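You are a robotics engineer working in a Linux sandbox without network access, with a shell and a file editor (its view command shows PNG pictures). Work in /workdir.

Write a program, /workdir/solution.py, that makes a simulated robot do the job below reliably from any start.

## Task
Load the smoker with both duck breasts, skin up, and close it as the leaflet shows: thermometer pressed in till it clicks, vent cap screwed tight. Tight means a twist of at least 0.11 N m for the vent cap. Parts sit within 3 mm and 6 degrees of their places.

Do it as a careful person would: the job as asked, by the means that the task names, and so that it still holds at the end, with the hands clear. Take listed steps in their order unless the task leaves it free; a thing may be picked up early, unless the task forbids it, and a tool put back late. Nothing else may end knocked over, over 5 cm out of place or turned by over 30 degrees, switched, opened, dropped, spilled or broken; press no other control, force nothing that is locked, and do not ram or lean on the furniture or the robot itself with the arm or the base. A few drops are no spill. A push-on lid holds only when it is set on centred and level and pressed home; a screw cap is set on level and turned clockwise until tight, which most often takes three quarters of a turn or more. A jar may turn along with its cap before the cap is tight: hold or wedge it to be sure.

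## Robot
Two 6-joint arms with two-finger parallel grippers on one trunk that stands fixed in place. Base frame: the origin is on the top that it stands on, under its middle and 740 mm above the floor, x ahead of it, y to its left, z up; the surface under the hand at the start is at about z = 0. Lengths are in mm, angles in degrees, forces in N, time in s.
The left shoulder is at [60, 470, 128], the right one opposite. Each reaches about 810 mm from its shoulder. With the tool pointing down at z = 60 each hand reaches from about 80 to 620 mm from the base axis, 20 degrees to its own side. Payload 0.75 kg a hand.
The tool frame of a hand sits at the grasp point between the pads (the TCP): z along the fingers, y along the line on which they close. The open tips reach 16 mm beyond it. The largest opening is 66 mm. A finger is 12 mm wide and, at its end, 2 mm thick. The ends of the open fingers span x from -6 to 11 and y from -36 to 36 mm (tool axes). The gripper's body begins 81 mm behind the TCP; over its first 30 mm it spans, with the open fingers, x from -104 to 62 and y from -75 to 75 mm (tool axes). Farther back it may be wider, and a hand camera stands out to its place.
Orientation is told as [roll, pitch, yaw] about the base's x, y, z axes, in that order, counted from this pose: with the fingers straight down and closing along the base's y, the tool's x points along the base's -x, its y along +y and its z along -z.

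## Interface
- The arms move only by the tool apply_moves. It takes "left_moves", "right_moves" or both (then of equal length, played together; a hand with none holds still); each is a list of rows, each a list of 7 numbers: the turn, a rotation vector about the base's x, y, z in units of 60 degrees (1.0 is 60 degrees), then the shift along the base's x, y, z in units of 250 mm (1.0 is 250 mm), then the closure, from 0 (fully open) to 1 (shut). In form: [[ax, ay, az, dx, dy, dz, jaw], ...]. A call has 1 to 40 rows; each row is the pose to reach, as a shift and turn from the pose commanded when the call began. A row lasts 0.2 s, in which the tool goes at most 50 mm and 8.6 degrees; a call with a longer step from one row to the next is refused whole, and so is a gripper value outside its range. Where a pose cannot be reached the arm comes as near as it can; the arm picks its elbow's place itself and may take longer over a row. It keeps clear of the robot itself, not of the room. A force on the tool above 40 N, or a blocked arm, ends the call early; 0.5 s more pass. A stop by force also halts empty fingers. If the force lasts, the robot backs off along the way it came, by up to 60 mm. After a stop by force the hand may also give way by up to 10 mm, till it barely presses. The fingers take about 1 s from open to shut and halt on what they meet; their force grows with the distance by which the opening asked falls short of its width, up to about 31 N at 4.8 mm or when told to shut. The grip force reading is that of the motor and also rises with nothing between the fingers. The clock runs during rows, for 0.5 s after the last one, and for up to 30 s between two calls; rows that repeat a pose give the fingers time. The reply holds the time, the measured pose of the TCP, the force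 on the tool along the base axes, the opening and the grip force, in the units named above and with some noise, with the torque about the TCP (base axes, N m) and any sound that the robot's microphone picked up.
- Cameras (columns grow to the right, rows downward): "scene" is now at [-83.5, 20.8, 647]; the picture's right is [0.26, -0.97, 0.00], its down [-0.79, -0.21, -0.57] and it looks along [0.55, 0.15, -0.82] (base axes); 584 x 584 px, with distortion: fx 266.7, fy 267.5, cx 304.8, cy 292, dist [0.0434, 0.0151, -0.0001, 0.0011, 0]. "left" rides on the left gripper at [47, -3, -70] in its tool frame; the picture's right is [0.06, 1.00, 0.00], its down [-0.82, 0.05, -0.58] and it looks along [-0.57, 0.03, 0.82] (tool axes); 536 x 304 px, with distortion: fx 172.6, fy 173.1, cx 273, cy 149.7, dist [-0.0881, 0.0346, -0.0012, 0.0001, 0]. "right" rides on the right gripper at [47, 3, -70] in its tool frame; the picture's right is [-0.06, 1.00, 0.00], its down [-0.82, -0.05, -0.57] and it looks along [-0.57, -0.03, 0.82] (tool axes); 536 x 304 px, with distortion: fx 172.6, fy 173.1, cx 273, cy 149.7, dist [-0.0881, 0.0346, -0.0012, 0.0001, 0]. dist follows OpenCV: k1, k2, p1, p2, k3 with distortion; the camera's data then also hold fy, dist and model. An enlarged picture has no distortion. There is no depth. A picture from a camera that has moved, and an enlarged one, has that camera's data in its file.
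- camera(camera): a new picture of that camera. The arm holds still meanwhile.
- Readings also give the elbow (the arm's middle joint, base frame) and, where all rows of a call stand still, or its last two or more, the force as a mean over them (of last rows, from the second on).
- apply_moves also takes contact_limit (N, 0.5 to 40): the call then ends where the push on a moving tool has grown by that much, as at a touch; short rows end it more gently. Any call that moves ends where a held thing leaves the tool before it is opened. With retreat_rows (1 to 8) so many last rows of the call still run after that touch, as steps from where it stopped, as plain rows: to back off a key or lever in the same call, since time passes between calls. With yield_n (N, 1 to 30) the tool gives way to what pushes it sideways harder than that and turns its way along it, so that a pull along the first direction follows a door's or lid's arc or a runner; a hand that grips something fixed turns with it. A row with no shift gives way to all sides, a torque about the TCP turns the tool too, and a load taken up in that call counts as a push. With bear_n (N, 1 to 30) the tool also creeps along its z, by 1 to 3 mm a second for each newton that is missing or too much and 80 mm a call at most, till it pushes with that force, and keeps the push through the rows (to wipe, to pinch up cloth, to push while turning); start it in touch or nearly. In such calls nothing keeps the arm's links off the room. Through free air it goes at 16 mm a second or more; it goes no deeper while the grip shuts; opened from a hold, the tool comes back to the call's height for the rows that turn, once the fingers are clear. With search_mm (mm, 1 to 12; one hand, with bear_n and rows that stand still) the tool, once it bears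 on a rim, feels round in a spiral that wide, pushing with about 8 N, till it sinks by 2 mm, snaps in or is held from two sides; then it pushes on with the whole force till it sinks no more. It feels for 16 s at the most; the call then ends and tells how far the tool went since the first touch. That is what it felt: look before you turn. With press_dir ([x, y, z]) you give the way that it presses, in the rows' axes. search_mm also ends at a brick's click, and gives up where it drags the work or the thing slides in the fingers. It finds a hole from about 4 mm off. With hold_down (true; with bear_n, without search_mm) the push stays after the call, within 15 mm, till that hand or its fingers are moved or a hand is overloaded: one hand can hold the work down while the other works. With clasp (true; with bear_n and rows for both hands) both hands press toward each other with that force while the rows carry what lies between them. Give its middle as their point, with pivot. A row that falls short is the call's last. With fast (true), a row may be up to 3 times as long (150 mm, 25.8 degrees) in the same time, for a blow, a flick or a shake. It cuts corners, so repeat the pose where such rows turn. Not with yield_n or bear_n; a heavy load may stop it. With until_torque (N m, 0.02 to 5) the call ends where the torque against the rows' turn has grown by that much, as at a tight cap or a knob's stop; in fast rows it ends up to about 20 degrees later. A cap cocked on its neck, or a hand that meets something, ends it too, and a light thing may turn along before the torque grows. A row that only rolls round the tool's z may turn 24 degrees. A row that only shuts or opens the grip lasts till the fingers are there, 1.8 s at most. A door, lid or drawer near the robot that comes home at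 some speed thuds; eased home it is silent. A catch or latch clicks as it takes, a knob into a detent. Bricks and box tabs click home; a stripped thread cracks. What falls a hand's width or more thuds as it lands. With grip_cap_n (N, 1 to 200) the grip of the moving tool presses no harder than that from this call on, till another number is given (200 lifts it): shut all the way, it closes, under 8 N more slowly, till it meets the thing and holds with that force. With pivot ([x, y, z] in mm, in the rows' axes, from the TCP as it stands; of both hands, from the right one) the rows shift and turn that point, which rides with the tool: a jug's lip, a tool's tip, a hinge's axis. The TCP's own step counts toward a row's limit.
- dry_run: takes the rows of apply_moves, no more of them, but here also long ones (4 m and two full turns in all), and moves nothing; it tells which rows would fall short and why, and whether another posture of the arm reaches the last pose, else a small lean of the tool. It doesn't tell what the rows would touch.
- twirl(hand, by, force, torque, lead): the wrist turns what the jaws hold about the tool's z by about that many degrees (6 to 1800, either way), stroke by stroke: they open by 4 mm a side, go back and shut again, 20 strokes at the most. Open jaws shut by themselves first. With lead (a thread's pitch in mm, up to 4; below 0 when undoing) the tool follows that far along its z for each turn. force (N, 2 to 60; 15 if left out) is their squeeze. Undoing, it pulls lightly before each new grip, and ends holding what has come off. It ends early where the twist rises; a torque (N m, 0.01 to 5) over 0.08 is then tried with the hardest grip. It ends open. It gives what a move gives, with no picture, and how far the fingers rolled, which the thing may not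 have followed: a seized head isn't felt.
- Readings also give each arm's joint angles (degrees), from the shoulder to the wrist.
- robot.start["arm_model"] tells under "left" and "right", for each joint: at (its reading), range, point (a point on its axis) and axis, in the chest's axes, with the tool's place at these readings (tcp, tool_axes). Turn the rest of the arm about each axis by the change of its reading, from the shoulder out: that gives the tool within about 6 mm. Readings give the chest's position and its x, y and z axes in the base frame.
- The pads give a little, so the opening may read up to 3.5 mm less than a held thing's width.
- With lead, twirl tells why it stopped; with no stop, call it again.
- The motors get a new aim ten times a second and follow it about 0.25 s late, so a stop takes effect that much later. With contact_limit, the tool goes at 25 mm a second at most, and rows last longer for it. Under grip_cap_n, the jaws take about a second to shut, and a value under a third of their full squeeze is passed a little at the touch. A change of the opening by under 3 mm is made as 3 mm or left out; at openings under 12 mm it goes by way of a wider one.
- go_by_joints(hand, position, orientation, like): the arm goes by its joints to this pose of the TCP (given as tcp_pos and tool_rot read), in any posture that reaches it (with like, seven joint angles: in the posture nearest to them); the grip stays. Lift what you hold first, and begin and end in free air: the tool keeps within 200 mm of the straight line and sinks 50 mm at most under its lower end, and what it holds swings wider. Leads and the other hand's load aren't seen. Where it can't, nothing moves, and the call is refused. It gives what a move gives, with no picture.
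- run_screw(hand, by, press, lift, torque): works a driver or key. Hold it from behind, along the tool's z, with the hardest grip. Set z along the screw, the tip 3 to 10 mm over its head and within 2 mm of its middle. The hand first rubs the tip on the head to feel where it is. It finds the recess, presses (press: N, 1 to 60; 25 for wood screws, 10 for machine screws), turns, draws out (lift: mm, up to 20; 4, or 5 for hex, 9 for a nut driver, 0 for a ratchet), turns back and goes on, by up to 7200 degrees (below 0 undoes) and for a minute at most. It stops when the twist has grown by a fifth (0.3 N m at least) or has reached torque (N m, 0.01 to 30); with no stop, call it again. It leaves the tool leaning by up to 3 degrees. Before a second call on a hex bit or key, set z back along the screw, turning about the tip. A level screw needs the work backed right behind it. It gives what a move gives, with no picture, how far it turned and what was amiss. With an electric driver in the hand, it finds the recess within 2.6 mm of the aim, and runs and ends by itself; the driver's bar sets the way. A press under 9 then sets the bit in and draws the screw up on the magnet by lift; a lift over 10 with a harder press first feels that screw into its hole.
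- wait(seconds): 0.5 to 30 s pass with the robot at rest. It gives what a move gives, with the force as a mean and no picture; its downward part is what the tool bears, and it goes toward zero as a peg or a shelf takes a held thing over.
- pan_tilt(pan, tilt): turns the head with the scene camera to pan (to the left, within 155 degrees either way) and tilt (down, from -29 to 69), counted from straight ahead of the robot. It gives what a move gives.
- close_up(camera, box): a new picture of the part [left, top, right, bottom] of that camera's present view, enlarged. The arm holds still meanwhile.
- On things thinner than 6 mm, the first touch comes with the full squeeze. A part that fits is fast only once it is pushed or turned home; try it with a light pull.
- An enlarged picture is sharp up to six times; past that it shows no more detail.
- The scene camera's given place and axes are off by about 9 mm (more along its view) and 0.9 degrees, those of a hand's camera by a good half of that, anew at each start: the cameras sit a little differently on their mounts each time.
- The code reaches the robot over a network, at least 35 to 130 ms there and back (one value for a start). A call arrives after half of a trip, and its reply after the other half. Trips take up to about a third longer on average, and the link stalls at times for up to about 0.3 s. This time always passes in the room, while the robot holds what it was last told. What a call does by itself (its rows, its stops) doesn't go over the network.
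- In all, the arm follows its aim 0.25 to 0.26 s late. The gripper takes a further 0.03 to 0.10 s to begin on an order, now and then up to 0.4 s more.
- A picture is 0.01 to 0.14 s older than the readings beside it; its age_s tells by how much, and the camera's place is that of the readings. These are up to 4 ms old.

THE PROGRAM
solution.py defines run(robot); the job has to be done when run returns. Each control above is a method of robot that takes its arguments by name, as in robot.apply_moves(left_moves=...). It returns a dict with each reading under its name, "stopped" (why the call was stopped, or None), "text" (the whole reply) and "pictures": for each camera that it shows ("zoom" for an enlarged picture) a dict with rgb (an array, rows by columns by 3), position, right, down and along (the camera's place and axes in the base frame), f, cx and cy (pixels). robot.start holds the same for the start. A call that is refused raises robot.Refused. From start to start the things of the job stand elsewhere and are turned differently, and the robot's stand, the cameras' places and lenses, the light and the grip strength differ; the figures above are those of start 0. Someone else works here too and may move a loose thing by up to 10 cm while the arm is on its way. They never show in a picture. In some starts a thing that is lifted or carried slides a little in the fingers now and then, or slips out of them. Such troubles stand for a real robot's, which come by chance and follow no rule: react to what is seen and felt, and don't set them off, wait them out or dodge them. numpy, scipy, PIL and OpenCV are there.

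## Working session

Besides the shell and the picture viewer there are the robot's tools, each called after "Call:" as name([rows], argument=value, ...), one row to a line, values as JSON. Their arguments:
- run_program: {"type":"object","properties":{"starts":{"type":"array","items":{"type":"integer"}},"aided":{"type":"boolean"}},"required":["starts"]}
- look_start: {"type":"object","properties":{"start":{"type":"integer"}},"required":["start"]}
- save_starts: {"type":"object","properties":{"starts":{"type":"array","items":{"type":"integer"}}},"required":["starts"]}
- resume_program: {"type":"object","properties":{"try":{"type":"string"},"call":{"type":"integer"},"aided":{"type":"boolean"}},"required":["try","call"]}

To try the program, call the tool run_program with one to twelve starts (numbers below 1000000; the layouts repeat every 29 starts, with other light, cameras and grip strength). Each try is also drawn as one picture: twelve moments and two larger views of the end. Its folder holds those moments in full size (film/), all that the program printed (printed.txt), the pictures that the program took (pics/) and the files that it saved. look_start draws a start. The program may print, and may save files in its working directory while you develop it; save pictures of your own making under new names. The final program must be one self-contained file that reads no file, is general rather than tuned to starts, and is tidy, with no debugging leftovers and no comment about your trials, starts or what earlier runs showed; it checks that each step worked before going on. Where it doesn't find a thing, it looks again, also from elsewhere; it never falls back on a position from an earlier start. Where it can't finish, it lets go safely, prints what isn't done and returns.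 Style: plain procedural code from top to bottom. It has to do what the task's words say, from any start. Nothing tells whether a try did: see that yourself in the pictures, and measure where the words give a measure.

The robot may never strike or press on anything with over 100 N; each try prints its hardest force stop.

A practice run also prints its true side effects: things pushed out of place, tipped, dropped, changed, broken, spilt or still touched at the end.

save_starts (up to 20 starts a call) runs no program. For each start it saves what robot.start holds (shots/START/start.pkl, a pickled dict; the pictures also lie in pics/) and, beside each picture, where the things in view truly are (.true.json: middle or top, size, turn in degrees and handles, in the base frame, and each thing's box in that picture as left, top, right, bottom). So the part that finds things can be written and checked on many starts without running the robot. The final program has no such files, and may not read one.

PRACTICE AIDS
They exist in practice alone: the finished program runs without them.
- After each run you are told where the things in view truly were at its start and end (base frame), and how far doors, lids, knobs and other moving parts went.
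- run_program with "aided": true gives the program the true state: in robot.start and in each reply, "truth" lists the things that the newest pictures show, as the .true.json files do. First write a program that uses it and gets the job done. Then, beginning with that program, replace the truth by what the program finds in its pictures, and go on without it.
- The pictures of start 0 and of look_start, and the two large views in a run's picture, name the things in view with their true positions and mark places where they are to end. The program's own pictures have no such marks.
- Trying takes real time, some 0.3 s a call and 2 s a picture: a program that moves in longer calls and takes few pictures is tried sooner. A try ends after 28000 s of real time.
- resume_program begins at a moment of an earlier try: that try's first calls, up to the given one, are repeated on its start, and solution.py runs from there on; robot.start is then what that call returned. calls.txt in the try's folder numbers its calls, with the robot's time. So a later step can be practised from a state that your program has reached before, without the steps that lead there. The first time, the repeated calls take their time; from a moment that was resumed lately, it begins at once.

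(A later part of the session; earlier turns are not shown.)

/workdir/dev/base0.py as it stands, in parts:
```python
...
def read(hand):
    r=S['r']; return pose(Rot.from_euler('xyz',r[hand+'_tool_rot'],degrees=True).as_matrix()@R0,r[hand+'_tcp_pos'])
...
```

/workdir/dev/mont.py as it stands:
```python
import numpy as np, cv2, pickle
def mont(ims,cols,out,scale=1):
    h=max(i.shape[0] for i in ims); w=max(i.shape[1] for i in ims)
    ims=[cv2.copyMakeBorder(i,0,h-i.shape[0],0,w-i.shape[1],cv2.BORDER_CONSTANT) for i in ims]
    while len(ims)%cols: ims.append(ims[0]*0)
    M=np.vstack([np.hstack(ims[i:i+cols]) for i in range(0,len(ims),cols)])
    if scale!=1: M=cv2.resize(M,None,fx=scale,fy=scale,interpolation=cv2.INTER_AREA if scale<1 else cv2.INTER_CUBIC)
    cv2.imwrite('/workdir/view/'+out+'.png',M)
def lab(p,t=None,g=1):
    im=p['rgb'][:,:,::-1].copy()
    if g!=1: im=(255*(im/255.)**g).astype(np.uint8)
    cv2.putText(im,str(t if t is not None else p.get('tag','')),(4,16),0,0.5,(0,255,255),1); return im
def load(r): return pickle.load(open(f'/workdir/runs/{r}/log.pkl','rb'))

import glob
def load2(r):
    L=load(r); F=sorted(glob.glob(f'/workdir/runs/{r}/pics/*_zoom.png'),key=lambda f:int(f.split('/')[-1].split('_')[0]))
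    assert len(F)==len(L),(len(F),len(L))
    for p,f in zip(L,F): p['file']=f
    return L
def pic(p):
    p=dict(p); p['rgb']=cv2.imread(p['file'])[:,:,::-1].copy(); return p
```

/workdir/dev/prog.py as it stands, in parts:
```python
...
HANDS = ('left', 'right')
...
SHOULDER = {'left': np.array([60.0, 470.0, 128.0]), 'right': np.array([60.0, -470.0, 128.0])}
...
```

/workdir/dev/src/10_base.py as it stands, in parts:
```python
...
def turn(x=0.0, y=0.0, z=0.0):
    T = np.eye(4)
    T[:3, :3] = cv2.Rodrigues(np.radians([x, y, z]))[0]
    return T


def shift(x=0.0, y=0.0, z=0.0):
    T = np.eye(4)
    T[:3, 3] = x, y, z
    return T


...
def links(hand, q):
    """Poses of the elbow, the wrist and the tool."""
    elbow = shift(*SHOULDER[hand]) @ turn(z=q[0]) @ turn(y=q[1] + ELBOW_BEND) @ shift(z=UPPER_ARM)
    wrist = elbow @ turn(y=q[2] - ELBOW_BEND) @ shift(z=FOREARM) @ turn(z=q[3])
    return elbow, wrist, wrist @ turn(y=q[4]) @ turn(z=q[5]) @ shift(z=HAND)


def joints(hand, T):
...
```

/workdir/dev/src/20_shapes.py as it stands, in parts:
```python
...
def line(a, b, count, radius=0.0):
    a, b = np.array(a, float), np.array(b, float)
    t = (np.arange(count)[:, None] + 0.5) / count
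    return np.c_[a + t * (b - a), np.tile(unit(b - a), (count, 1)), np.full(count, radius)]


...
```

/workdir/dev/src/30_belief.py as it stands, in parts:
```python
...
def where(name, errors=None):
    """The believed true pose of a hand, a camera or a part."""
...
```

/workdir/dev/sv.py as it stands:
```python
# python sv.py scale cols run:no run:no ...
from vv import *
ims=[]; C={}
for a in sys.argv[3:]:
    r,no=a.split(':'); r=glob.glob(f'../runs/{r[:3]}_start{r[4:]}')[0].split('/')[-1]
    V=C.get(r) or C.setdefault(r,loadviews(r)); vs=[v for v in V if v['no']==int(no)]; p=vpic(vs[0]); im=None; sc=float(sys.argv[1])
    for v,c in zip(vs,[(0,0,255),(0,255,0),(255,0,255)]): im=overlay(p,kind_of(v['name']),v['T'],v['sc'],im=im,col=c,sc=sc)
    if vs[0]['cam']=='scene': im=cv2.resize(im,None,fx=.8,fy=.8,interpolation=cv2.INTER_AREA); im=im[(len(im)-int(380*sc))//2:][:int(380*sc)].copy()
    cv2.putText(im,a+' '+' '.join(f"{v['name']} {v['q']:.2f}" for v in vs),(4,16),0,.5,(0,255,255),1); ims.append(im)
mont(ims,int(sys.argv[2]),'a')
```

```bash
cd /workdir/dev; grep -n "see#" ../runs/014_start99/log.txt | sed -n '/\[24[0-9]\]/,/\[29/p' | head -20; grep -n "see#" ../runs/014_start100/log.txt | sed -n '/\[17[0-9]\]/,/\[21/p' | head; cat off.py vv.py; cat ../start0/pics/000_scene.json | head -50
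```

```text
228:[241]   see#101 s lid ok q0.72 n211 m1.7 d 0.2 0.3 0.2 0.0 0.1 0.1
229:[241]   see#101 s thermometer ok q0.74 n103 m0.9 d 0.5 -0.5 0.4 -0.3 0.0 0.0
235:[248]   see#103 r lid ok q0.78 n68 m0.6 d 0.9 0.3 0.5 0.0 -0.1 -0.1
236:[248]   see#103 r thermometer ok q0.75 n94 m0.7 d -0.0 -0.3 -0.4 -0.1 -0.0 -0.0
246:[269]   see#104 r lid ok q0.56 n95 m0.9 d -0.9 -0.5 0.7 -0.1 0.0 0.1
247:[269]   see#104 r thermometer ok q0.75 n95 m2.3 d 0.8 -1.1 -13.8 1.0 0.9 -0.1
253:[278]   see#106 r cap ok q0.78 n42 m0.8 d 1.7 3.1 -0.9 -0.3 0.1 0.0
254:[282]   see#107 r cap ok q0.86 n58 m0.8 d 0.5 0.2 -0.6 1.0 0.8 -0.0
255:[283]   see#108 r cap ok q0.84 n59 m0.5 d 0.3 -0.3 -0.3 0.0 0.1 -0.0
256:[284]   see#109 r cap ok q0.80 n58 m0.8 d 0.2 0.1 -0.5 0.2 -0.1 -0.0
259:[293]   see#110 r cap ok q0.77 n40 m0.8 d 0.4 1.0 -0.0 0.6 0.2 0.2
111:[173]   see#53 l lid ok q0.72 n32 m0.4 d 0.1 -0.7 0.9 -0.1 0.0 0.1
112:[173]   see#53 l thermometer ok q0.62 n95 m1.1 d 0.8 0.0 0.3 0.0 0.1 -0.1
134:[200]   see#54 l lid none q0.57 n25 m0.2 d 0.4 -0.0 0.1 -0.0 -0.0 0.0
135:[200]   see#54 l thermometer ok q0.65 n94 m1.0 d -0.7 0.0 -8.6 -0.6 -0.2 0.1
141:[210]   see#56 r cap ok q0.76 n62 m0.6 d 1.7 1.3 -1.0 0.3 -0.6 -0.0
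# offline helpers
import os; os.environ['OMP_NUM_THREADS']=os.environ['OPENBLAS_NUM_THREADS']='1'
import sys,pickle,time,types,glob,json
import numpy as np, cv2
import prog as P
from prog import *
from mont import mont,lab,load,load2,pic
np.set_printoptions(precision=1,suppress=True,linewidth=200)
NAMES={'smoker pan':'pan','steel cup':'cup','oak chip puck':'puck','drip tray':'tray','wire rack':'rack','duck breast':'duck','smoker lid':'lid','dial thermometer':'thermometer','vent cap':'cap'}
def truepose(t,az=None):
    R=turn(z=t['yaw'])
    if t['tilt']>170: R=R@turn(x=180)
    return shift(*t['centre'])@R@shift(z=-t['size'][2]/2)
def truths(tr):
    out={}
    for t in tr:
        n=NAMES.get(t['name'])
        if n=='duck': n='duck2' if 'duck1' in out else 'duck1'
        if n: out[n]=t
    return out
def overlay(p,kind,T,screens=(),im=None,col=(0,0,255),sc=1,g=.7,edges=None):
    if im is None: im=cv2.resize((255*(p['rgb'][:,:,::-1]/255.)**g).astype(np.uint8),None,fx=sc,fy=sc,interpolation=cv2.INTER_CUBIC)
    _,px,_=samples(p,P.EDGES[kind] if edges is None else edges,P.SOLIDS.get(kind,()),screens,T)
    for u in px: cv2.circle(im,tuple(np.round(((u+.5)*sc-.5)*8).astype(int)),8,col,-1,cv2.LINE_AA,3)
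    return im
def fake(run):
    s=int(run.split('start')[1]); 
    st=pickle.load(open(f'/workdir/shots/{s%29}/start.pkl','rb'))
    for c in('scene','left','right'):
        j=json.load(open(f'/workdir/runs/{run}/pics/000_{c}.json')); st['pictures'][c].update({k:j[k] for k in('f','cx','cy') if k in j})
    begin(types.SimpleNamespace(start=st)); return st
def enter(p):
    state['reply']=p['r']
    for h in HANDS: note_joints(h,joints(h,read_pose(p['r'],h)))
    if p['cam']=='scene': state['head']=camera_pose(p)
    else: note_joints(p['cam'],joints(p['cam'],camera_pose(p)@inv(state['mount'][p['cam']])))
def plot(panels,out='a',W=1200,H=170,grid=0.5):
    ims=[]
    for series in panels:
        im=np.full((H,W,3),255,np.uint8); al=np.concatenate([np.ravel(s) for s in series]); lo,hi=np.nanmin(al),np.nanmax(al); lo-=.05*(hi-lo)+1e-6; hi+=.05*(hi-lo)
        Y=lambda v:int(H-(v-lo)/(hi-lo)*H)
        for g in np.arange(np.ceil(lo/grid)*grid,hi,grid): cv2.line(im,(0,Y(g)),(W,Y(g)),(220,220,220)); cv2.putText(im,f'{g:.1f}',(0,Y(g)),0,.35,(0,0,0))
        for s,c in zip(series,[(0,0,0),(0,0,255),(255,0,0),(0,160,0),(200,0,200),(0,150,200)]):
            pts=np.array([(30+(W-40)*i//max(len(s)-1,1),Y(v)) for i,v in enumerate(s)]); cv2.polylines(im,[pts],False,c,1,cv2.LINE_AA)
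            for q in pts: cv2.circle(im,tuple(q),2,c,-1)
        im[-1]=0; ims.append(im)
    cv2.imwrite(f'/workdir/view/{out}.png',np.vstack(ims))
from off import *
def loadviews(r):
    F=sorted(glob.glob(f'/workdir/runs/{r}/pics/*_zoom.png'),key=lambda f:int(f.split('/')[-1].split('_')[0]))
    V=pickle.load(open(f'/workdir/runs/{r}/views.pkl','rb')); J=[json.load(open(f[:-3]+'json')) for f in F]
    for v in V:
        c=[i for i in range(v['no']-1,min(v['no']+30,len(F))) if abs(J[i]['f']-v['f'])<.11 and abs(J[i]['cx']-v['cx'])<.11 and abs(J[i]['cy']-v['cy'])<.11]
        v['file']=F[c[0]]
    return V
def vpic(v):
    p=pic({k:v[k] for k in('file','f','cx','cy')}); h,w=p['rgb'].shape[:2]; p['mask']=np.unpackbits(v['mask'])[:h*w].reshape(h,w)>0; return p
if __name__=='__main__':
    V=loadviews(sys.argv[1]); ims=[]
    for a in sys.argv[2].split(','):
        vs=[v for v in V if v['no']==int(a)]; p=vpic(vs[0]); im=None
        for v,c in zip(vs,[(0,0,255),(0,255,0)]): im=overlay(p,kind_of(v['name']),v['T'],v['sc'],im=im,col=c,sc=float(sys.argv[3]))
        ims.append(im[int(len(im)*.15):int(len(im)*.85)] if vs[0]['cam']=='scene' else im)
    mont(ims,1,'a')
{"position": [-83.5, 20.8, 647.0], "right": [0.2618, -0.9651, 0.0], "down": [-0.7914, -0.2147, -0.5724], "along": [0.5524, 0.1498, -0.82], "f": 266.7, "cx": 304.8, "cy": 292.0, "fy": 267.5, "dist": [0.0434, 0.0151, -0.0001, 0.0011, 0], "model": "radial", "age_s": 0.026}
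```

View /workdir/runs/014_start99/film.png

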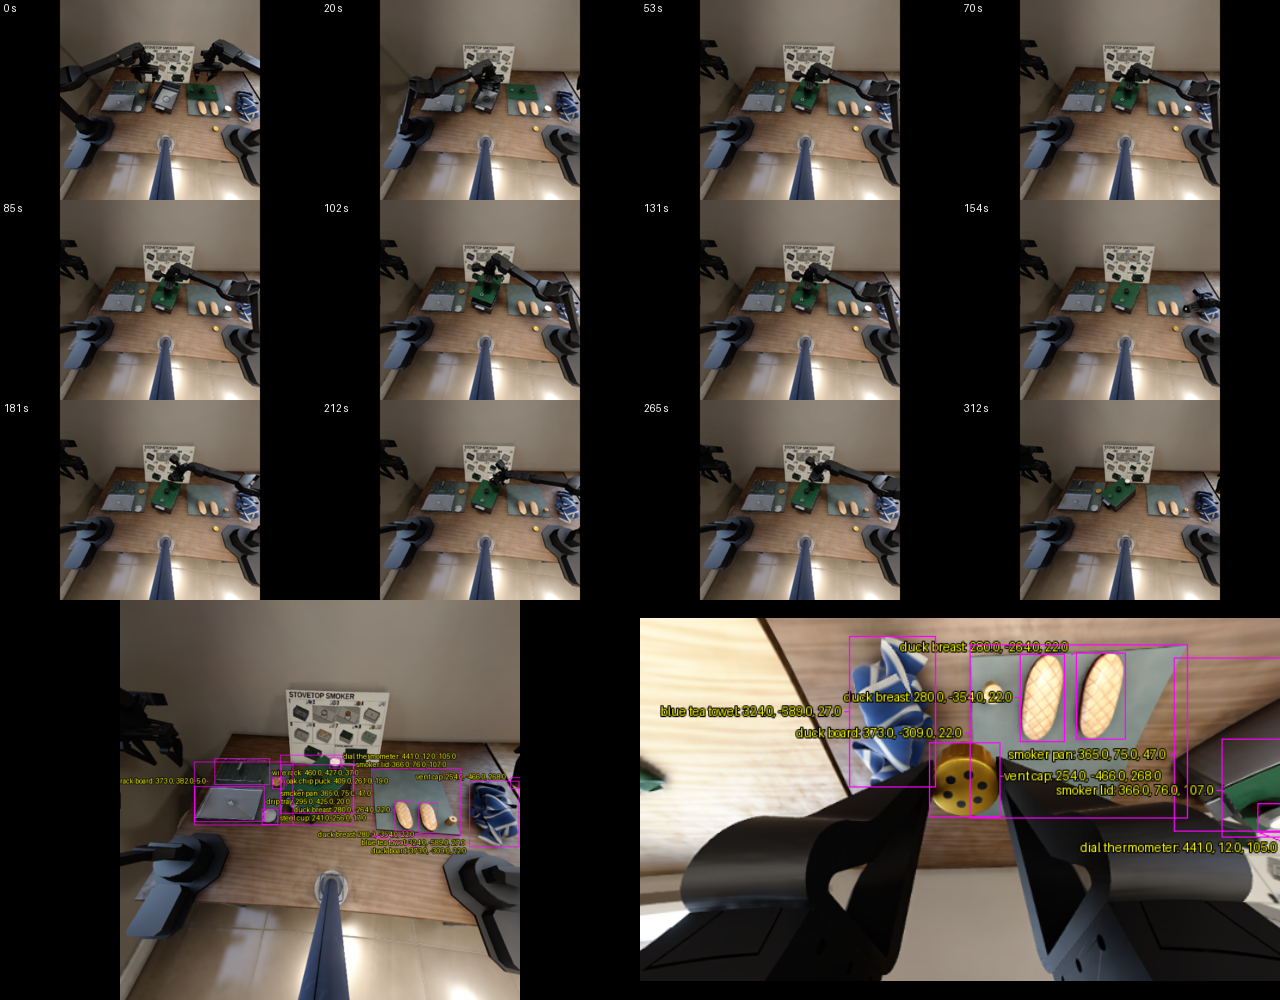

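```bash
cd /workdir/dev; python sv.py 1.2 2 014_99:103 014_99:104 014_100:53 014_100:54 014_88:138 014_99:111
```

```text
(no output)
```

View /workdir/view/a.png

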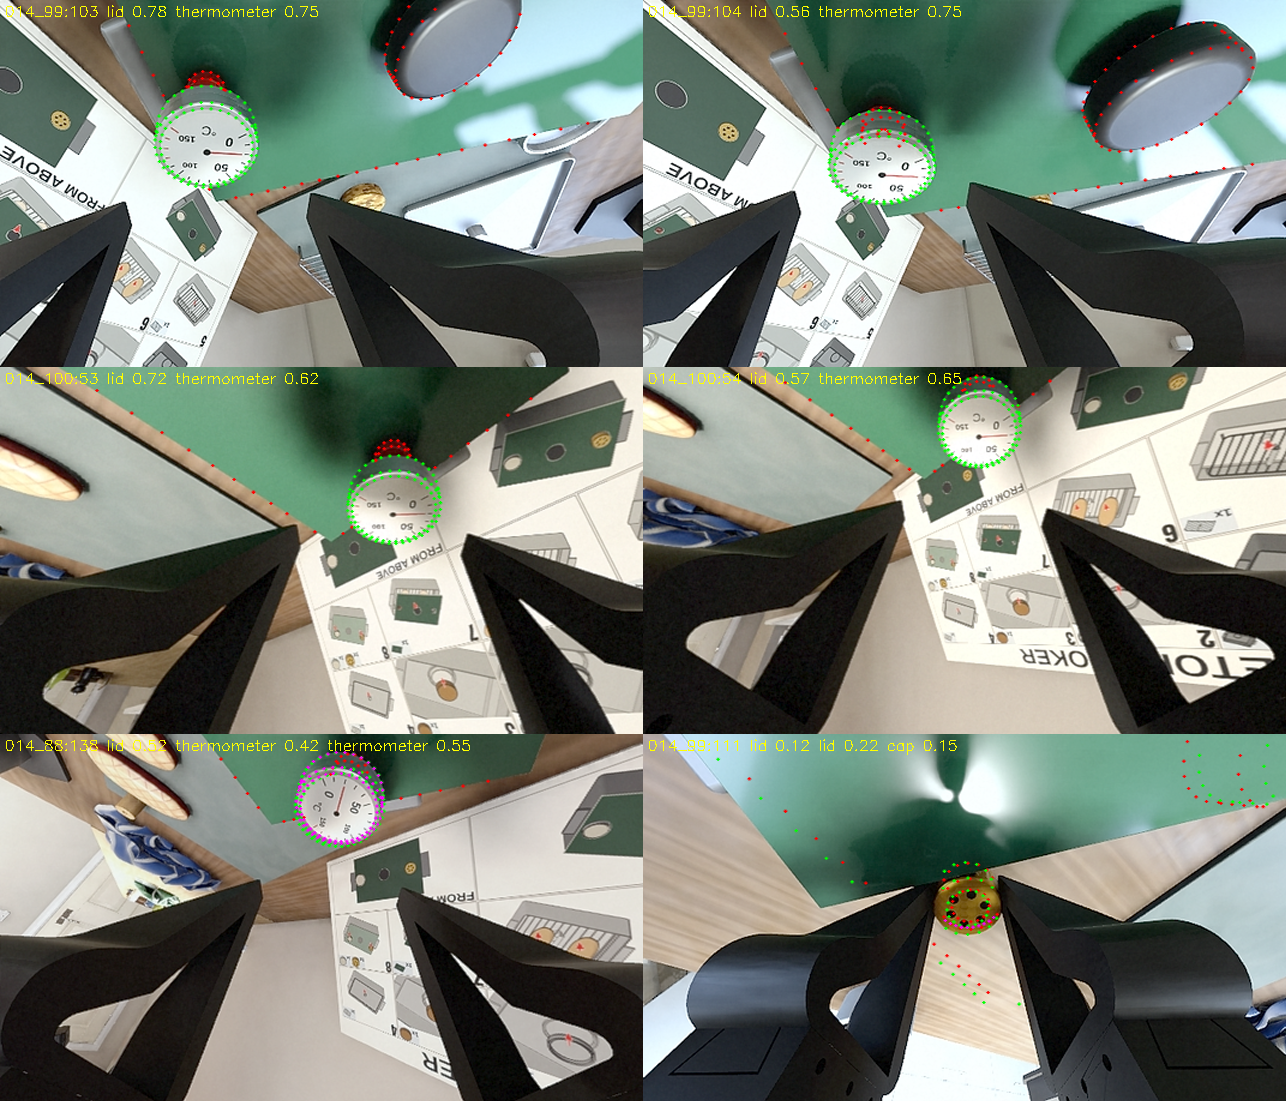

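```bash
cd /workdir/dev; cat > t1.py <<'E'
from off import *
r,h,t0,t1=sys.argv[1],sys.argv[2],float(sys.argv[3]),float(sys.argv[4])
for d in pickle.load(open(f'../runs/{r}/drv.pkl','rb')):
    c,q,F,M,t=d[h]
    if t0<=t<=t1: print(f'{t:.1f}',links(h,q)[2][:3,3],'cmd-read',links(h,c)[2][:3,3]-links(h,q)[2][:3,3],'q',q,'lag',c-q,'F',np.array(F))
E
python t1.py 014_start99 right 276 302; grep STOP ../runs/014_start*/log.txt | cut -c1-300; python t1.py 014_start128 right 0 1000 | wc -l; grep -v "see#.* \(ok\|none\)" ../runs/014_start128/log.txt | tail -32 | cut -c1-140
```

```text
277.0 [ 129.3 -300.3   77.5] cmd-read [ 3.2  5.5 41.6] q [ 65.5 -19.3 140.6   2.3  67.5   1.9] lag [ 0.5 -6.6 -4.2 -0.8  6.   0.7] F [0.9 0.4 4.9]
278.1 [ 128.7 -299.2   76.4] cmd-read [ 3.8  4.4 42.7] q [ 65.8 -19.  140.6   2.3  67.2   1.9] lag [ 0.2 -6.9 -4.1 -0.8  6.3  0.6] F [1.1 0.4 4.4]
279.8 [ 124.7 -321.2   45.4] cmd-read [ 4.6  3.5 40.5] q [ 63.9 -12.4 143.6   2.3  65.7   2. ] lag [-0.1 -8.2 -3.2 -0.8  7.1  0.5] F [-0.3  1.   4.8]
281.0 [ 123.9 -327.5   40.9] cmd-read [ 4.5  4.6 45.3] q [ 63.  -17.7 148.2   2.6  60.4  -0.1] lag [ -0.3 -10.6  -3.1  -0.5   7.5   0.3] F [ 4.5  8.7 -1.3]
281.7 [ 124.8 -328.9   49.9] cmd-read [ 4.4  3.5 45.5] q [ 62.8 -22.3 149.3   2.3  60.6  -0.5] lag [-0.2 -9.9 -3.8 -0.7  7.9  0.2] F [ 3.8  8.8 -2.5]
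282.6 [ 123.5 -331.5   50.7] cmd-read [ 4.2  3.1 44.8] q [ 62.8 -23.4 149.9   2.3  60.7  -0.4] lag [ -0.2 -10.   -3.7  -0.7   7.8   0.2] F [ 2.8  9.  -1.6]
284.1 [ 124.5 -328.7   16.2] cmd-read [ 4.1  2.8 36.7] q [ 63.3 -15.4 152.3   2.2  51.1   0.8] lag [ 0.  -9.7 -2.  -1.   7.4 -0.1] F [-2.8 -4.6 36.5]
285.0 [ 124.7 -328.5   16.5] cmd-read [ 7.7  5.9 42.3] q [ 63.1 -15.6 152.4   2.4  51.    1. ] lag [ -0.5 -11.   -2.5  -1.2   7.4  -0.2] F [-2.6  4.6 15.5]
285.8 [ 124.8 -328.7   16.4] cmd-read [ 7.2  3.5 42. ] q [ 63.  -16.2 152.9   2.4  50.4   1.1] lag [ -0.7 -11.   -2.5  -1.2   8.1  -0.4] F [-4.8  5.6 18.5]
286.6 [ 124.8 -329.    16.5] cmd-read [ 6.   0.3 41.3] q [ 62.8 -16.8 153.3   2.5  50.    0.5] lag [ -0.7 -11.4  -2.1  -1.4   8.5   0.2] F [-2.2 11.8 11.5]
287.3 [ 124.7 -329.5   16.4] cmd-read [ 5.3 -2.2 40.9] q [ 62.7 -17.4 153.8   2.6  49.4   0. ] lag [ -0.9 -11.5  -2.   -1.4   9.1   0.7] F [-5.5 15.1 11.9]
288.1 [ 124.7 -329.9   16.4] cmd-read [ 4.2 -4.8 40.3] q [ 62.6 -18.2 154.4   2.7  48.7  -0.2] lag [ -0.9 -11.6  -1.9  -1.5   9.7   0.9] F [-0.1 16.4 12.3]
288.8 [ 125.5 -332.5   16.4] cmd-read [ 2.4 -5.3 39.6] q [ 62.2 -19.1 155.1   2.4  48.4  -0.2] lag [ -0.7 -11.5  -1.9  -1.2  10.1   1. ] F [ 0.5 16.9  9.5]
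289.8 [ 125.4 -332.3   16.1] cmd-read [ 4.5  5.4 34.4] q [ 62.8 -17.6 154.    1.8  49.6   1.3] lag [ 0.2 -7.2 -3.4 -0.8  8.2 -0.2] F [ 1.4  3.4 11.2]
291.9 [ 125.8 -331.7   16.2] cmd-read [-0.4 -0.6 -0.1] q [ 62.9 -17.8 154.1   1.6  49.3   1.4] lag [-0.1  0.2 -0.1  0.1  0.3 -0.1] F [4.4 4.1 5.8]
293.3 [ 126.3 -329.7   49.4] cmd-read [1.7 4.6 5.5] q [ 62.7 -25.5 151.4   1.8  57.9   1.2] lag [ 0.1 -0.4 -1.   0.1  0.7 -0. ] F [ 0.8  1.  -8.7]
300.4 [256.8  34.7  96.2] cmd-read [ 6.4  4.2 10.9] q [  69.1   42.7   49.6   -1.1   89.3 -147.1] lag [-0.2 -2.2  1.9 -0.8 -3.5 -0.3] F [-13.8 -30.7  -5.6]
../runs/014_start99/log.txt:[290]   STOP stopped in row 1 (right hand): the force on the tool passed its limit at 57 N (the readings are from after the stop); the commanded pose is now the measured one
123
[165]    R 443.3 -19.5 164.7 F [14.8, 16.2, 3.0] Mz -0.020 q5 -6.0 lag 0.71 w 0.0 23.8 
[166]    R 443.1 -19.1 163.4 F [14.4, 15.5, 4.6] Mz -0.011 q5 -5.9 lag 0.64 w 0.0 23.9 
[167]    R 443.2 -18.8 160.0 F [14.3, 14.5, 3.9] Mz 0.019 q5 -6.0 lag 0.65 w 0.0 24.5 
[168]    R 443.2 -18.7 159.7 F [11.9, 14.1, 5.0] Mz -0.003 q5 -6.0 lag 0.55 w 0.0 23.9 
[169]    R 443.2 -18.8 159.7 F [11.3, 14.2, 6.9] Mz -0.005 q5 -6.2 lag 0.66 w 0.0 24.3 
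[170]    R 442.6 -19.4 159.7 F [11.2, 11.9, 8.4] Mz -0.029 q5 -6.1 lag 0.56 w 0.0 23.7 
[171]    R 442.8 -19.2 159.5 F [11.8, 11.3, 10.0] Mz 0.022 q5 -6.1 lag 0.52 w 0.0 23.9 
[172]    R 442.7 -19.1 159.5 F [9.6, 9.7, 11.8] Mz -0.014 q5 -6.2 lag 0.51 w 0.0 23.9 
[172]    R 442.4 -19.2 155.2 F [7.6, 8.8, 8.0] Mz -0.021 q5 -6.4 lag 0.65 w 0.0 23.5 
[174]    R 442.3 -19.4 153.7 F [9.2, 9.5, 11.8] Mz -0.036 q5 -6.4 lag 0.57 w 0.0 23.9 
[174]    R 442.2 -19.5 153.7 F [7.5, 8.1, 14.0] Mz -0.035 q5 -6.5 lag 0.64 w 0.0 23.7 
[175]    R 442.2 -19.5 153.7 F [6.3, 5.8, 15.7] Mz -0.038 q5 -6.5 lag 0.55 w 0.0 24.1 
[176]    R 442.4 -19.3 153.4 F [6.2, 5.8, 17.0] Mz -0.033 q5 -6.7 lag 0.72 w 0.0 23.3 
[177]    R 443.1 -18.7 153.3 F [4.2, 3.9, 17.8] Mz -0.032 q5 -6.7 lag 0.61 w 0.0 24.1 
[178]    R 443.1 -18.8 153.2 F [3.8, 3.2, 20.1] Mz -0.068 q5 -6.8 lag 0.67 w 0.0 24.2 
[179]    R 443.3 -18.7 153.2 F [2.8, 2.6, 21.3] Mz -0.037 q5 -6.9 lag 0.72 w 0.0 24.2 
[180]    R 443.4 -18.4 153.1 F [3.1, 2.6, 24.3] Mz -0.054 q5 -7.1 lag 0.80 w 0.0 24.2 
[180]    R 443.4 -18.4 153.0 F [3.6, 1.9, 26.4] Mz -0.073 q5 -7.0 lag 0.66 w 0.0 24.6 
[185]   jaw r 66 -> 66.0 F0.0 moved 0.2 -0.4 3.1
[185]   off thermometer 0.4 14.7 1.0 xy 99.4 0.6 F 
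[189] TRUE lid -0.3 1.0 87.5 yaw -0 tilt 0
[189] TRUE thermometer 97.7 0.2 85.0 yaw -30 tilt 1
[189] WAY cap right 1.24794440879345 7.999999999999981
[194]   jaw r 56 -> 56.1 F0.0 moved -0.8 0.0 -0.9
[202]   jaw r 0 -> 31.3 F17.3 moved 0.5 0.7 0.6
[203] take ['cap', 'right'] True
[210]   see#64 r lid FAIL q0.04 n42 m0.7 d -1.8 0.5 0.3 0.1 0.1 0.2
[210]   see#64 r lid FAIL q0.12 n44 m1.1 d -5.7 -1.9 0.1 0.5 0.2 0.1
[210]   see#64 r cap FAIL q0.30 n37 m1.4 d -0.7 0.5 0.3 -0.2 -0.4 -0.0
[210]   see#65 s lid FAIL q0.12 n33 m0.8 d -3.3 0.4 -0.7 0.1 -1.3 -0.4
[210] put ['cap', 'lid'] False
[222] no way cap
```

```bash
cd /workdir/dev; python t1.py 014_start128 right 180 215; python t1.py 014_start99 right 240 277
```

```text
180.5 [443.3 -20.6 153.2] cmd-read [ -1.7   0.8 -32.9] q [48.  28.8 67.8  5.6 54.9 -7. ] lag [ 0.4  3.   0.2 -0.9  0.1  0.7] F [ 3.6  1.9 26.4]
182.9 [443.  -19.4 200.7] cmd-read [-0.1 -0.3 28.9] q [48.  28.5 59.1  5.4 63.8 -5.8] lag [ 0.4 -2.1 -1.  -1.4 -0.1  1.1] F [ 0.  -0.5 -5.5]
184.7 [443.2 -19.8 203.8] cmd-read [-0.3  0.1 25.8] q [48.  28.4 58.7  5.4 64.2 -5.9] lag [ 0.4 -2.  -0.6 -1.4 -0.5  1.1] F [-1.2 -0.3 -6.6]
189.1 [ 254.7 -468.2  303.4] cmd-read [-0.7  1.1 -0.4] q [ -1.6 -30.4 103.8   2.2 104.5   2.7] lag [ 1.3 -0.9  0.7 -1.  -1.   1.2] F [ 1.5 -0.2 -5.8]
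192.9 [ 123.1 -327.1   88.1] cmd-read [-1.2  2.  -8.1] q [ 64.3 -26.8 144.    1.5  71.2   1.3] lag [ 1.3  2.2  0.3 -0.5 -1.5  1. ] F [0.8 0.9 5.3]
194.1 [ 122.3 -327.1   87.2] cmd-read [-0.4  2.  -7.2] q [ 64.6 -26.7 144.1   1.5  71.    1.2] lag [ 1.1  2.   0.2 -0.5 -1.3  1.1] F [0.6 1.7 4.2]
195.8 [ 123.6 -331.9   51.9] cmd-read [-0.6  0.6 -8.3] q [ 63.2 -24.  150.    1.8  60.8  -0.4] lag [ 1.2  2.2  0.5 -0.7 -1.9  1.7] F [-1.2  0.5  5.6]
197.4 [ 121.1 -336.1   20.5] cmd-read [ 0.3  0.8 -8.6] q [ 63.5 -19.6 154.5   1.9  51.3   0.4] lag [ 0.9  3.1 -0.  -0.8 -1.9  1.8] F [1.6 0.3 6.2]
198.3 [ 121.2 -336.7   19.2] cmd-read [ 2.3  5.  -4.9] q [ 63.3 -19.3 154.6   1.9  51.    0.6] lag [ 1.   2.5 -0.7 -0.9 -1.6  1.7] F [-2.1 -4.   2. ]
199.1 [ 121.5 -336.6   19.3] cmd-read [ 3.   6.1 -4.4] q [ 63.2 -19.3 154.6   1.9  51.    0.6] lag [ 0.9  2.5 -0.8 -0.9 -1.6  1.6] F [-3.3 -6.7  0.6]
199.8 [ 122.  -335.    20.1] cmd-read [ 3.2  5.6 -4.6] q [ 63.3 -19.3 154.3   1.9  51.    0.7] lag [ 0.8  2.4 -0.8 -0.9 -1.7  1.5] F [-3.1 -6.7 -1.1]
201.8 [ 122.5 -334.3   20.7] cmd-read [ 2.7  4.9 -5.2] q [ 63.3 -19.3 154.2   1.9  51.1   1.2] lag [ 0.7  2.5 -0.6 -0.8 -1.7  1.1] F [ 0.  -4.2  0. ]
203.2 [ 122.7 -332.7   55.7] cmd-read [ 4.1  7.4 -0.5] q [ 63.3 -27.1 151.    1.9  60.3   0.9] lag [ 0.8  1.2 -0.7 -0.8 -1.5  1.3] F [ 0.   0.9 -9. ]
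209.8 [259.9  46.5 124.7] cmd-read [ 3.5  3.3 -1.3] q [  69.6   41.2   46.9   -2.2   88.6 -147.5] lag [-0.3 -1.   2.1  0.2 -3.3 -0.1] F [ -8.1 -19.9  -3.4]
212.4 [259.2  44.6 180.3] cmd-read [3.3 3.1 1.3] q [  69.7   43.9   31.2   -2.3  101.8 -148.5] lag [-0.3 -1.4  2.4  0.3 -3.  -0. ] F [ -8.4 -21.1  -8.1]
240.8 [ 260.6 -481.9  297.3] cmd-read [ 1.1 -0.2 -3.1] q [ -1.3 -29.4 104.3  -2.2 103.2   6.6] lag [ 0.7  0.5  0.3 -0.8 -0.   0.9] F [-6.1  1.7 -7.7]
242.3 [ 260.7 -482.4  297.6] cmd-read [ 1.   0.3 -3.4] q [ -1.4 -29.3 104.2  -2.2 103.4   6.6] lag [ 0.9  0.4  0.4 -0.8 -0.2  0.9] F [-6.1  1.3 -6.9]
246.7 [437.9 -18.5 190.9] cmd-read [-0.1  4.2  3.1] q [48.7 32.8 52.   4.2 72.5 -4.7] lag [ 0.5  0.7 -1.8 -0.7  0.7  0.5] F [-11.3 -14.9  -6.3]
247.7 [438.1 -18.  191.2] cmd-read [-0.3  3.7  2.8] q [48.7 32.9 51.9  4.2 72.5 -4.7] lag [ 0.5  0.7 -1.6 -0.7  0.8  0.5] F [-12.  -14.1  -6.2]
249.6 [438.8 -15.5 192.1] cmd-read [-1.   1.2  1.9] q [48.8 33.3 51.   4.4 72.6 -4.8] lag [ 0.5  0.2 -0.8 -1.   0.6  0.6] F [3.9 4.1 4.1]
251.0 [440.8 -18.9 163.9] cmd-read [ 1.2 -1.2 -3.6] q [48.4 35.5 51.8  4.5 73.  -4.9] lag [ 0.2  0.4 -0.2 -1.1  0.3  0.7] F [0.9 1.8 3.2]
251.7 [443.3 -19.6 162.4] cmd-read [ 0.6 -2.  23.8] q [48.3 32.8 57.6  4.1 66.4 -5.6] lag [ 0.2 -2.2 -0.3 -1.3  0.1  0.6] F [13.3 16.8  2.8]
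252.5 [443.1 -20.3 164.5] cmd-read [ 0.2 -2.  23.3] q [48.3 32.3 58.   4.1 66.2 -5.6] lag [ 0.2 -2.  -0.5 -1.2  0.4  0.6] F [13.7 16.8  3.8]
255.0 [442.7 -22.2 158.2] cmd-read [ 0.6 -0.1 29.6] q [48.3 30.6 62.6  4.1 61.6 -6. ] lag [ 0.3 -0.3 -5.  -1.3  4.9  1. ] F [ 9.6 10.3  9.8]
257.6 [443.2 -22.4 154.3] cmd-read [ 0.1  0.1 33.5] q [48.2 29.7 65.4  4.1 58.3 -6.2] lag [ 0.3  0.6 -7.8 -1.3  8.3  1.2] F [ 6.3  6.3 15.6]
260.1 [444.  -22.  152.8] cmd-read [-0.7 -0.3 35. ] q [48.2 28.8 67.7  4.4 55.2 -6.6] lag [  0.4   1.5 -10.2  -1.6  11.4   1.6] F [ 2.7  2.2 22.4]
262.7 [445.3 -20.3 152.5] cmd-read [-2.  -2.  35.3] q [48.2 28.4 68.9  4.4 53.  -6.7] lag [  0.3   1.9 -11.3  -1.6  13.5   1.7] F [ 2.7  1.3 28.7]
265.2 [447.1 -19.2 152.1] cmd-read [-3.8 -3.1 35.7] q [48.1 28.  70.1  4.6 50.8 -7. ] lag [  0.4   2.3 -12.6  -1.8  15.7   2. ] F [ 3.1  3.1 36.1]
267.0 [438.7 -25.9 156.7] cmd-read [ 7.7  6.2 56.9] q [48.2 28.6 66.7  4.6 58.4 -6.6] lag [-0.  -2.5 -4.7 -0.4  0.9  0.5] F [ -9.6 -10.8  -4.3]
268.8 [439.4 -26.1 158.5] cmd-read [ 7.   6.4 55.1] q [48.2 28.6 66.3  4.5 58.8 -6.5] lag [-0.  -2.6 -4.3 -0.2  0.5  0.5] F [-8.1 -8.2 -3.6]
273.2 [ 250.8 -466.1  271.7] cmd-read [ 3.   2.6 50. ] q [ -2.4 -30.8 110.3   3.5 101.2   0.1] lag [ 1.5 -1.2 -9.  -0.7  3.4  1.9] F [ 1.5  0.4 -5.5]
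277.0 [ 129.3 -300.3   77.5] cmd-read [ 3.2  5.5 41.6] q [ 65.5 -19.3 140.6   2.3  67.5   1.9] lag [ 0.5 -6.6 -4.2 -0.8  6.   0.7] F [0.9 0.4 4.9]
```

```bash
cd /workdir/dev; cat > t2.py <<'E'
from off import *
def tor(h,q):
    e,w,t=links(h,q); o=np.array([np.cos(np.radians(q[0])),np.sin(np.radians(q[0])),0]); S=SHOULDER[h]
    E,W,T=[(x[:3,3]-S)@o/300 for x in(e,w,t)]
    g=np.cross(t[:3,2],[0,0,-1])
    return E,W,T,g@w[:3,2],g@w[:3,1]
W_,H_=420,260; rows=[]
for r in ['100','88','140','111','128']:
  D=pickle.load(open(f'../runs/014_start{r}/drv.pkl','rb')); ims=[]
  for j,lim in((1,4),(2,3),(4,4)):
    im=np.full((H_,W_,3),255,np.uint8)
    for v in range(-lim,lim+1): y=int(H_/2-v/lim*H_/2); cv2.line(im,(0,y),(W_,y),(200,200,200) if v else (0,0,0))
    for h,col in(('left',(255,0,0)),('right',(0,0,255))):
      for a,b in zip(D,D[1:]):
        c,q,F,M,t=b[h]; dq=q-a[h][1]
        if abs(dq[j])<.3: continue
        E,Wr,T,g3,g4=tor(h,q); x={1:(E+Wr+T*.7)/5+.15,2:(Wr-E+.5*(T-E))/2,4:g4/2+.5}[j]
        cv2.circle(im,(int(x*W_),int(H_/2-(c-q)[j]/lim*H_/2)),3,col,-1 if dq[j]>0 else 1)
    cv2.putText(im,f'{r} j{j}',(2,12),0,.5,(0,0,0)); im[-1]=im[:,-1]=0; ims.append(im)
  rows.append(np.hstack(ims))
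cv2.imwrite('../view/a.png',np.vstack(rows))
E
python t2.py
```

```text
(no output)
```

View /workdir/view/a.png

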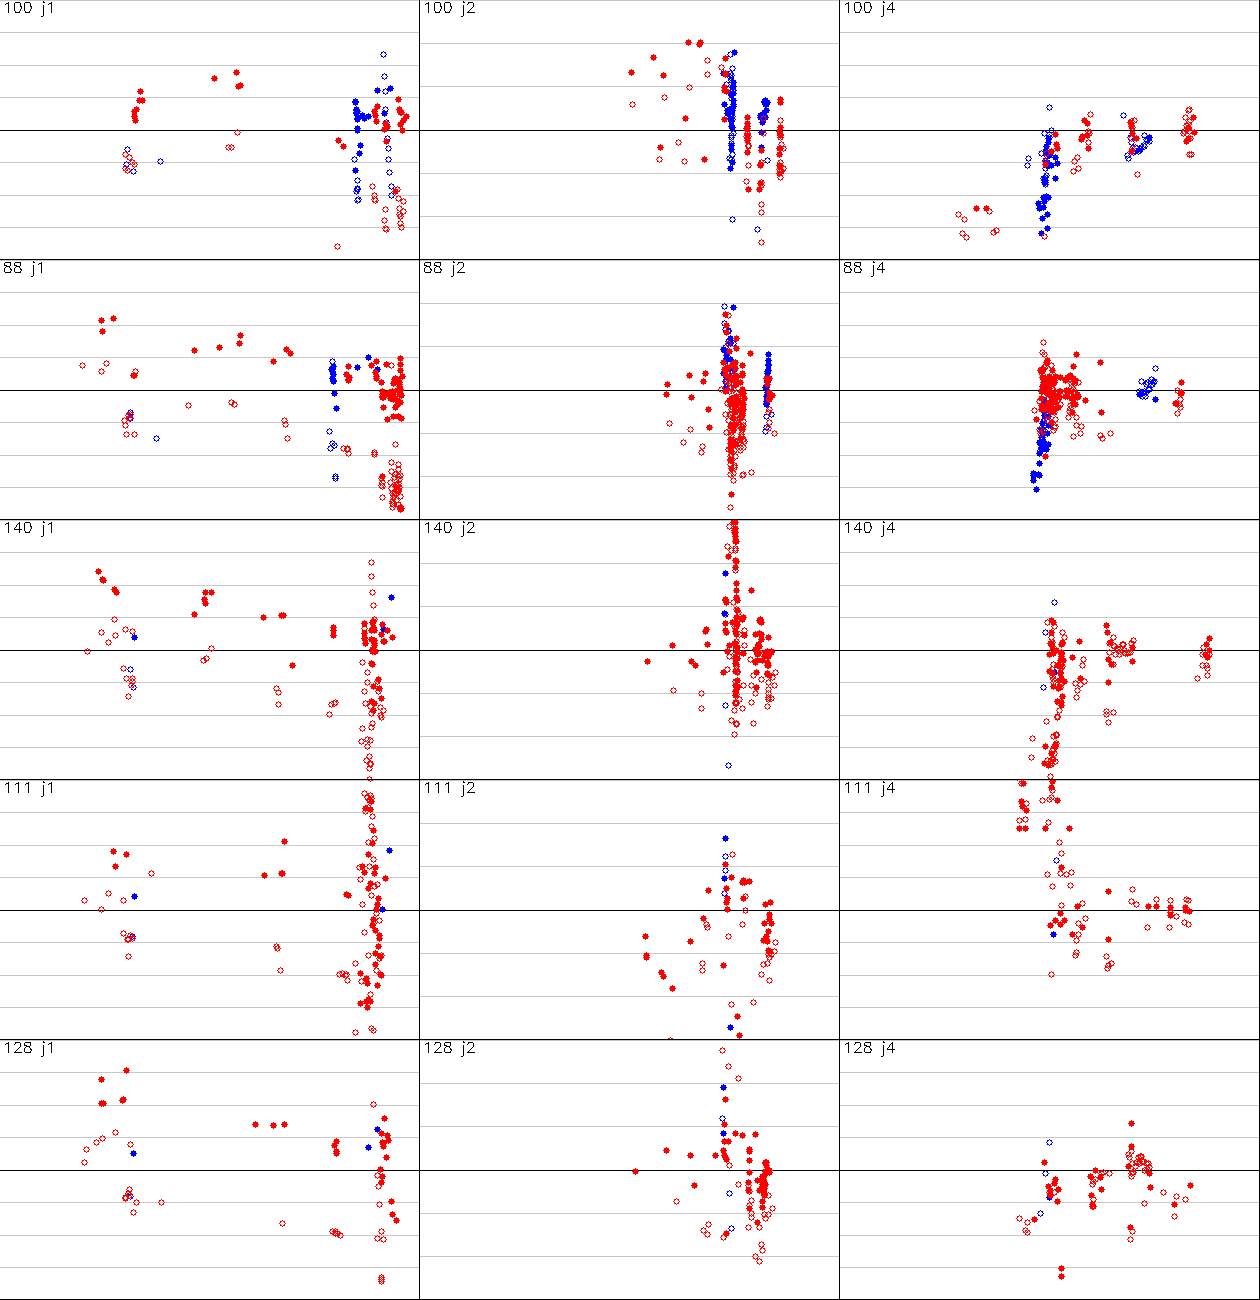

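```bash
cd /workdir/dev; cat > t3.py <<'E'
from off import *
np.set_printoptions(precision=2)
def tor(h,q):
    e,w,t=links(h,q); o=np.array([np.cos(np.radians(q[0])),np.sin(np.radians(q[0])),0]); S=SHOULDER[h]
    E,W,T=[(x[:3,3]-S)@o/300 for x in(e,w,t)]
    g=np.cross(t[:3,2],[0,0,-1]); H=W+.45*(T-W)
    return np.array([0,(.6*E+.5*(E+W)/2*1.0+H)/2,(.5*(W-E)/2+H-E)/1.2,g@w[:3,2],g@w[:3,1],0])
def off(h,c):
    T=links(h,c)[2]
    return np.array([(joints(h,shift(*d[:3])@T@turn(*d[3:]))-joints(h,T))/.01 for d in np.eye(6)*.01]).T
for r in ['100','88','140','111','128','99','103']:
  D=pickle.load(open(f'../runs/014_start{r}/drv.pkl','rb'))
  L=open(f'../runs/014_start{r}/log.txt').read().split('\n')
  tend=min([float(l[1:l.index(']')]) for l in L if 'PRESS' in l or 'STOP' in l]+[1e9])
  for h in HANDS:
    rows=[]
    for a,b in zip(D,D[1:]):
        c,q,F,M,t=b[h]; dq=q-a[h][1]
        if t>tend or abs(dq).max()<.5: continue
        O=off(h,c); tau=tor(h,q)
        for j in range(6):
            if abs(dq[j])>.5: rows.append((j,O[j],tau[j],np.sign(dq[j]),(c-q)[j],abs(dq[j])))
    if len(rows)<100: continue
    J=np.array([x[0] for x in rows]); O=np.array([x[1] for x in rows]); tau=np.array([x[2] for x in rows]); s=np.array([x[3] for x in rows]); y=np.array([x[4] for x in rows]); big=np.array([x[5] for x in rows])>4
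    I=np.eye(6)[J]; w=np.ones(len(y))
    for it in range(20):
        A=np.c_[-O,I[:,1:5]*tau[:,None],I*s[:,None],I[:,1:3]*(s*abs(tau))[:,None]]
        pri=np.r_[[.02]*3,[.1]*3,[.05]*12]
        x=np.linalg.solve((A.T*w)@A+np.diag(pri**2),(A.T*w)@y); res=y-A@x
        fr=(A[:,10:]@x[10:]); flip=big&(abs(res+2*fr)<abs(res)) if it>3 else np.zeros(len(y),bool)
        s=np.where(flip,-s,s); w=1/(1+(res/.25)**2)
    print(r,h[0],len(y),'off',x[:6],'sag',x[6:10],'fr',x[10:16],x[16:],'res',np.array([np.median(abs(res[J==j]))*1.48 for j in range(6)]))
E
python t3.py
```

```text
100 r 154 off [ 1.34  0.24  9.12 -0.83 -0.92 -0.11] sag [-1.07 -0.95 -1.38 -0.08] fr [0.2  0.59 1.45 0.13 0.12 0.19] [ 0.46 -1.07] res [0.16 0.27 0.39 0.13 0.33 0.17]
88 r 380 off [-0.04 -0.92  7.48 -0.67 -0.76  0.12] sag [-1.5  -0.48 -2.74  0.16] fr [0.32 0.52 1.47 0.06 0.32 0.13] [ 0.53 -0.91] res [0.16 0.35 0.54 0.13 0.4  0.24]
140 r 175 off [-0.57  0.    6.07 -0.81 -0.8   0.21] sag [-1.13 -0.31 -2.35 -0.79] fr [ 0.11  0.83  0.79 -0.11  0.42 -0.18] [ 0.29 -0.31] res [0.1  0.22 0.23 0.27 0.26 0.25]
111 r 158 off [-0.46 -0.45  6.04 -0.75 -0.73  0.08] sag [-1.13 -0.4  -2.35 -0.79] fr [0.12 0.58 0.66 0.05 0.27 0.15] [ 0.55 -0.19] res [0.12 0.15 0.23 0.28 0.22 0.2 ]
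128 r 189 off [-1.06 -1.67  6.82 -0.8  -0.58  0.09] sag [-1.17 -0.35 -1.1  -0.03] fr [ 0.2   0.68  0.91 -0.14  0.2   0.22] [ 0.53 -0.38] res [0.22 0.2  0.27 0.34 0.24 0.3 ]
99 r 326 off [-0.52 -1.29  7.06 -0.79 -0.84 -0.01] sag [-1.4  -0.43  0.5  -0.28] fr [ 0.2   0.59  0.44 -0.2   0.22 -0.22] [0.54 0.09] res [0.17 0.3  0.37 0.52 0.36 0.44]
103 r 156 off [-0.65 -1.31 11.93 -1.14 -0.82  0.07] sag [-1.15 -0.45 -0.96  0.01] fr [0.22 0.57 0.48 0.13 0.34 0.12] [ 0.39 -0.05] res [0.14 0.2  0.21 0.24 0.19 0.13]
```

```bash
cd /workdir; cat shots/0/pics/000_scene.true.json | head -c 2500; echo; grep -n "" runs/014_start100/calls.txt | awk '$2>172 && $2<196' | head -40; cat runs/014_start100/printed.txt | head
```

```text
{"time_s": 0.0, "things": [{"name": "smoker pan", "centre": [319.0, 218.0, 47.0], "size": [284.0, 165.0, 94.0], "yaw": -89.0, "tilt": 0, "foot_top_z": [0.0, 94.0], "box": [217, 244, 327, 327]}, {"name": "steel cup", "centre": [227.0, 439.0, 17.0], "size": [56.0, 56.0, 16.0], "yaw": -53.0, "tilt": 0, "foot_top_z": [9.0, 25.0], "box": [177, 291, 199, 310]}, {"name": "oak chip puck", "centre": [381.0, 404.0, 19.0], "size": [47.0, 47.0, 19.0], "yaw": 178.0, "tilt": 0, "foot_top_z": [9.0, 28.0], "box": [215, 255, 231, 270]}, {"name": "drip tray", "centre": [239.0, 620.0, 20.0], "size": [226.0, 151.0, 21.0], "yaw": 90.0, "tilt": 0, "foot_top_z": [9.0, 30.0], "box": [77, 256, 182, 316]}, {"name": "wire rack", "centre": [460.0, 610.0, 37.0], "size": [203.0, 130.0, 56.0], "yaw": -90.0, "tilt": 0, "foot_top_z": [9.0, 65.0], "box": [136, 211, 213, 253]}, {"name": "duck breast", "centre": [132.0, -14.0, 13.0], "size": [55.0, 122.0, 26.0], "yaw": 147.0, "tilt": 0, "foot_top_z": [0.0, 26.0], "box": [322, 356, 366, 400]}, {"name": "duck breast", "centre": [280.0, -155.0, 22.0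], "size": [55.0, 122.0, 26.0], "yaw": -93.0, "tilt": 0, "foot_top_z": [9.0, 35.0], "box": [397, 312, 421, 357]}, {"name": "smoker lid", "centre": [443.0, -90.0, 29.0], "size": [240.0, 165.0, 39.0], "yaw": -90.0, "tilt": 0, "foot_top_z": [9.0, 48.0], "box": [343, 250, 432, 312]}, {"name": "dial thermometer", "centre": [238.0, -226.0, 34.0], "size": [44.0, 44.0, 50.0], "yaw": -90.0, "tilt": 11, "foot_top_z": [3.0, 64.0], "box": [435, 340, 458, 360]}, {"name": "vent cap", "centre": [314.0, 14.0, 18.0], "size": [32.0, 32.0, 17.0], "yaw": -3.0, "tilt": 0, "foot_top_z": [9.0, 26.0], "box": [339, 301, 351, 314]}, {"name": "blue tea towel", "centre": [324.0, -389.0, 27.0], "corners": [[188.0, -376.0, 10.0], [459.0, -451.0, 16.0], [464.0, -375.0, 4.0], [218.0, -320.0, 1.0]], "top_z": 80.0, "own_corners": [[218.0, -320.0, 1.0], [353.0, -393.0, 1.0], [464.0, -375.0, 4.0], [229.0, -360.0, 38.0]], "lies_open": 0.15, "box": [479, 294, 555, 399]}, {"name": "rack board", "centre": [373.0, 565.0, 5.0], "size": [330.0, 310.0, 9.0], "yaw": -90.0, "tilt": 0, "foot_top_z": [0.0, 9.0], "box": [119, 215, 244, 310]}, {"name": "smoker leaflet", "centre": [643.0, 220.0, 133.0], "size": [420.0, 193.0, 265.0], "yaw": -90.0, "tilt": 0, "foot_top_z": [0.0, 265.0], "box": [237, 125, 383, 251]}, {"name": "duck board", "centre": [373.0, -110.0, 22.0], "size": [300.0, 310.0, 43.0], "yaw": -90.0, "tilt": 0, "foot_top_z": [0.0, 43.0],
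162:162 172.2 s apply_moves
163:163 173.2 s apply_moves
164:164 173.3 s close_up
165:165 175.2 s apply_moves
166:166 176.4 s apply_moves
167:167 177.2 s apply_moves
168:168 178.0 s apply_moves
169:169 178.8 s apply_moves
170:170 179.8 s apply_moves
171:171 180.5 s apply_moves
172:172 181.3 s apply_moves
173:173 182.3 s apply_moves
174:174 183.3 s apply_moves
175:175 184.3 s apply_moves
176:176 185.3 s apply_moves
177:177 186.3 s apply_moves
178:178 187.3 s apply_moves
179:179 188.3 s apply_moves
180:180 189.1 s apply_moves
181:181 190.1 s apply_moves
182:182 191.1 s apply_moves
183:183 191.8 s apply_moves
184:184 192.6 s apply_moves
185:185 193.4 s apply_moves
186:186 194.2 s apply_moves
```

```bash
cd /workdir/dev; cat > exp5.py <<'E'
import numpy as np
def run(robot):
    L=open('log.txt','w')
    print(robot.start['text'],file=L)
    def th():
        r=robot.close_up(camera='scene',box=[0,0,584,584])
        return [(t['name'],t['centre'],t.get('foot_top_z'),t['tilt']) for t in r['truth'] if 'therm' in t['name'] or 'lid' in t['name']]
    for i in range(14):
        r=robot.apply_moves(left_moves=[[0,0,0,0,0,-3/250,1]]*2)
        print(i,r['left_tcp_pos'],r['left_wrist_force'],r['stopped'],[k for k in r if 'sound' in k],th(),file=L)
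        if i in(0,) or r['stopped'] or 'lick' in r['text'] or 'ound' in r['text']: print(r['text'],file=L)
        if r['stopped']: break
    r=robot.apply_moves(left_moves=[[0,0,0,0,0,k*20/250,1] for k in range(1,7)])
    print(r['text'],th(),file=L)
    L.close()
E
cat > ../solution.py <<'E'
import sys; sys.path.insert(0,'/workdir/dev')
from exp5 import run
E
```

```text
(no output)
```

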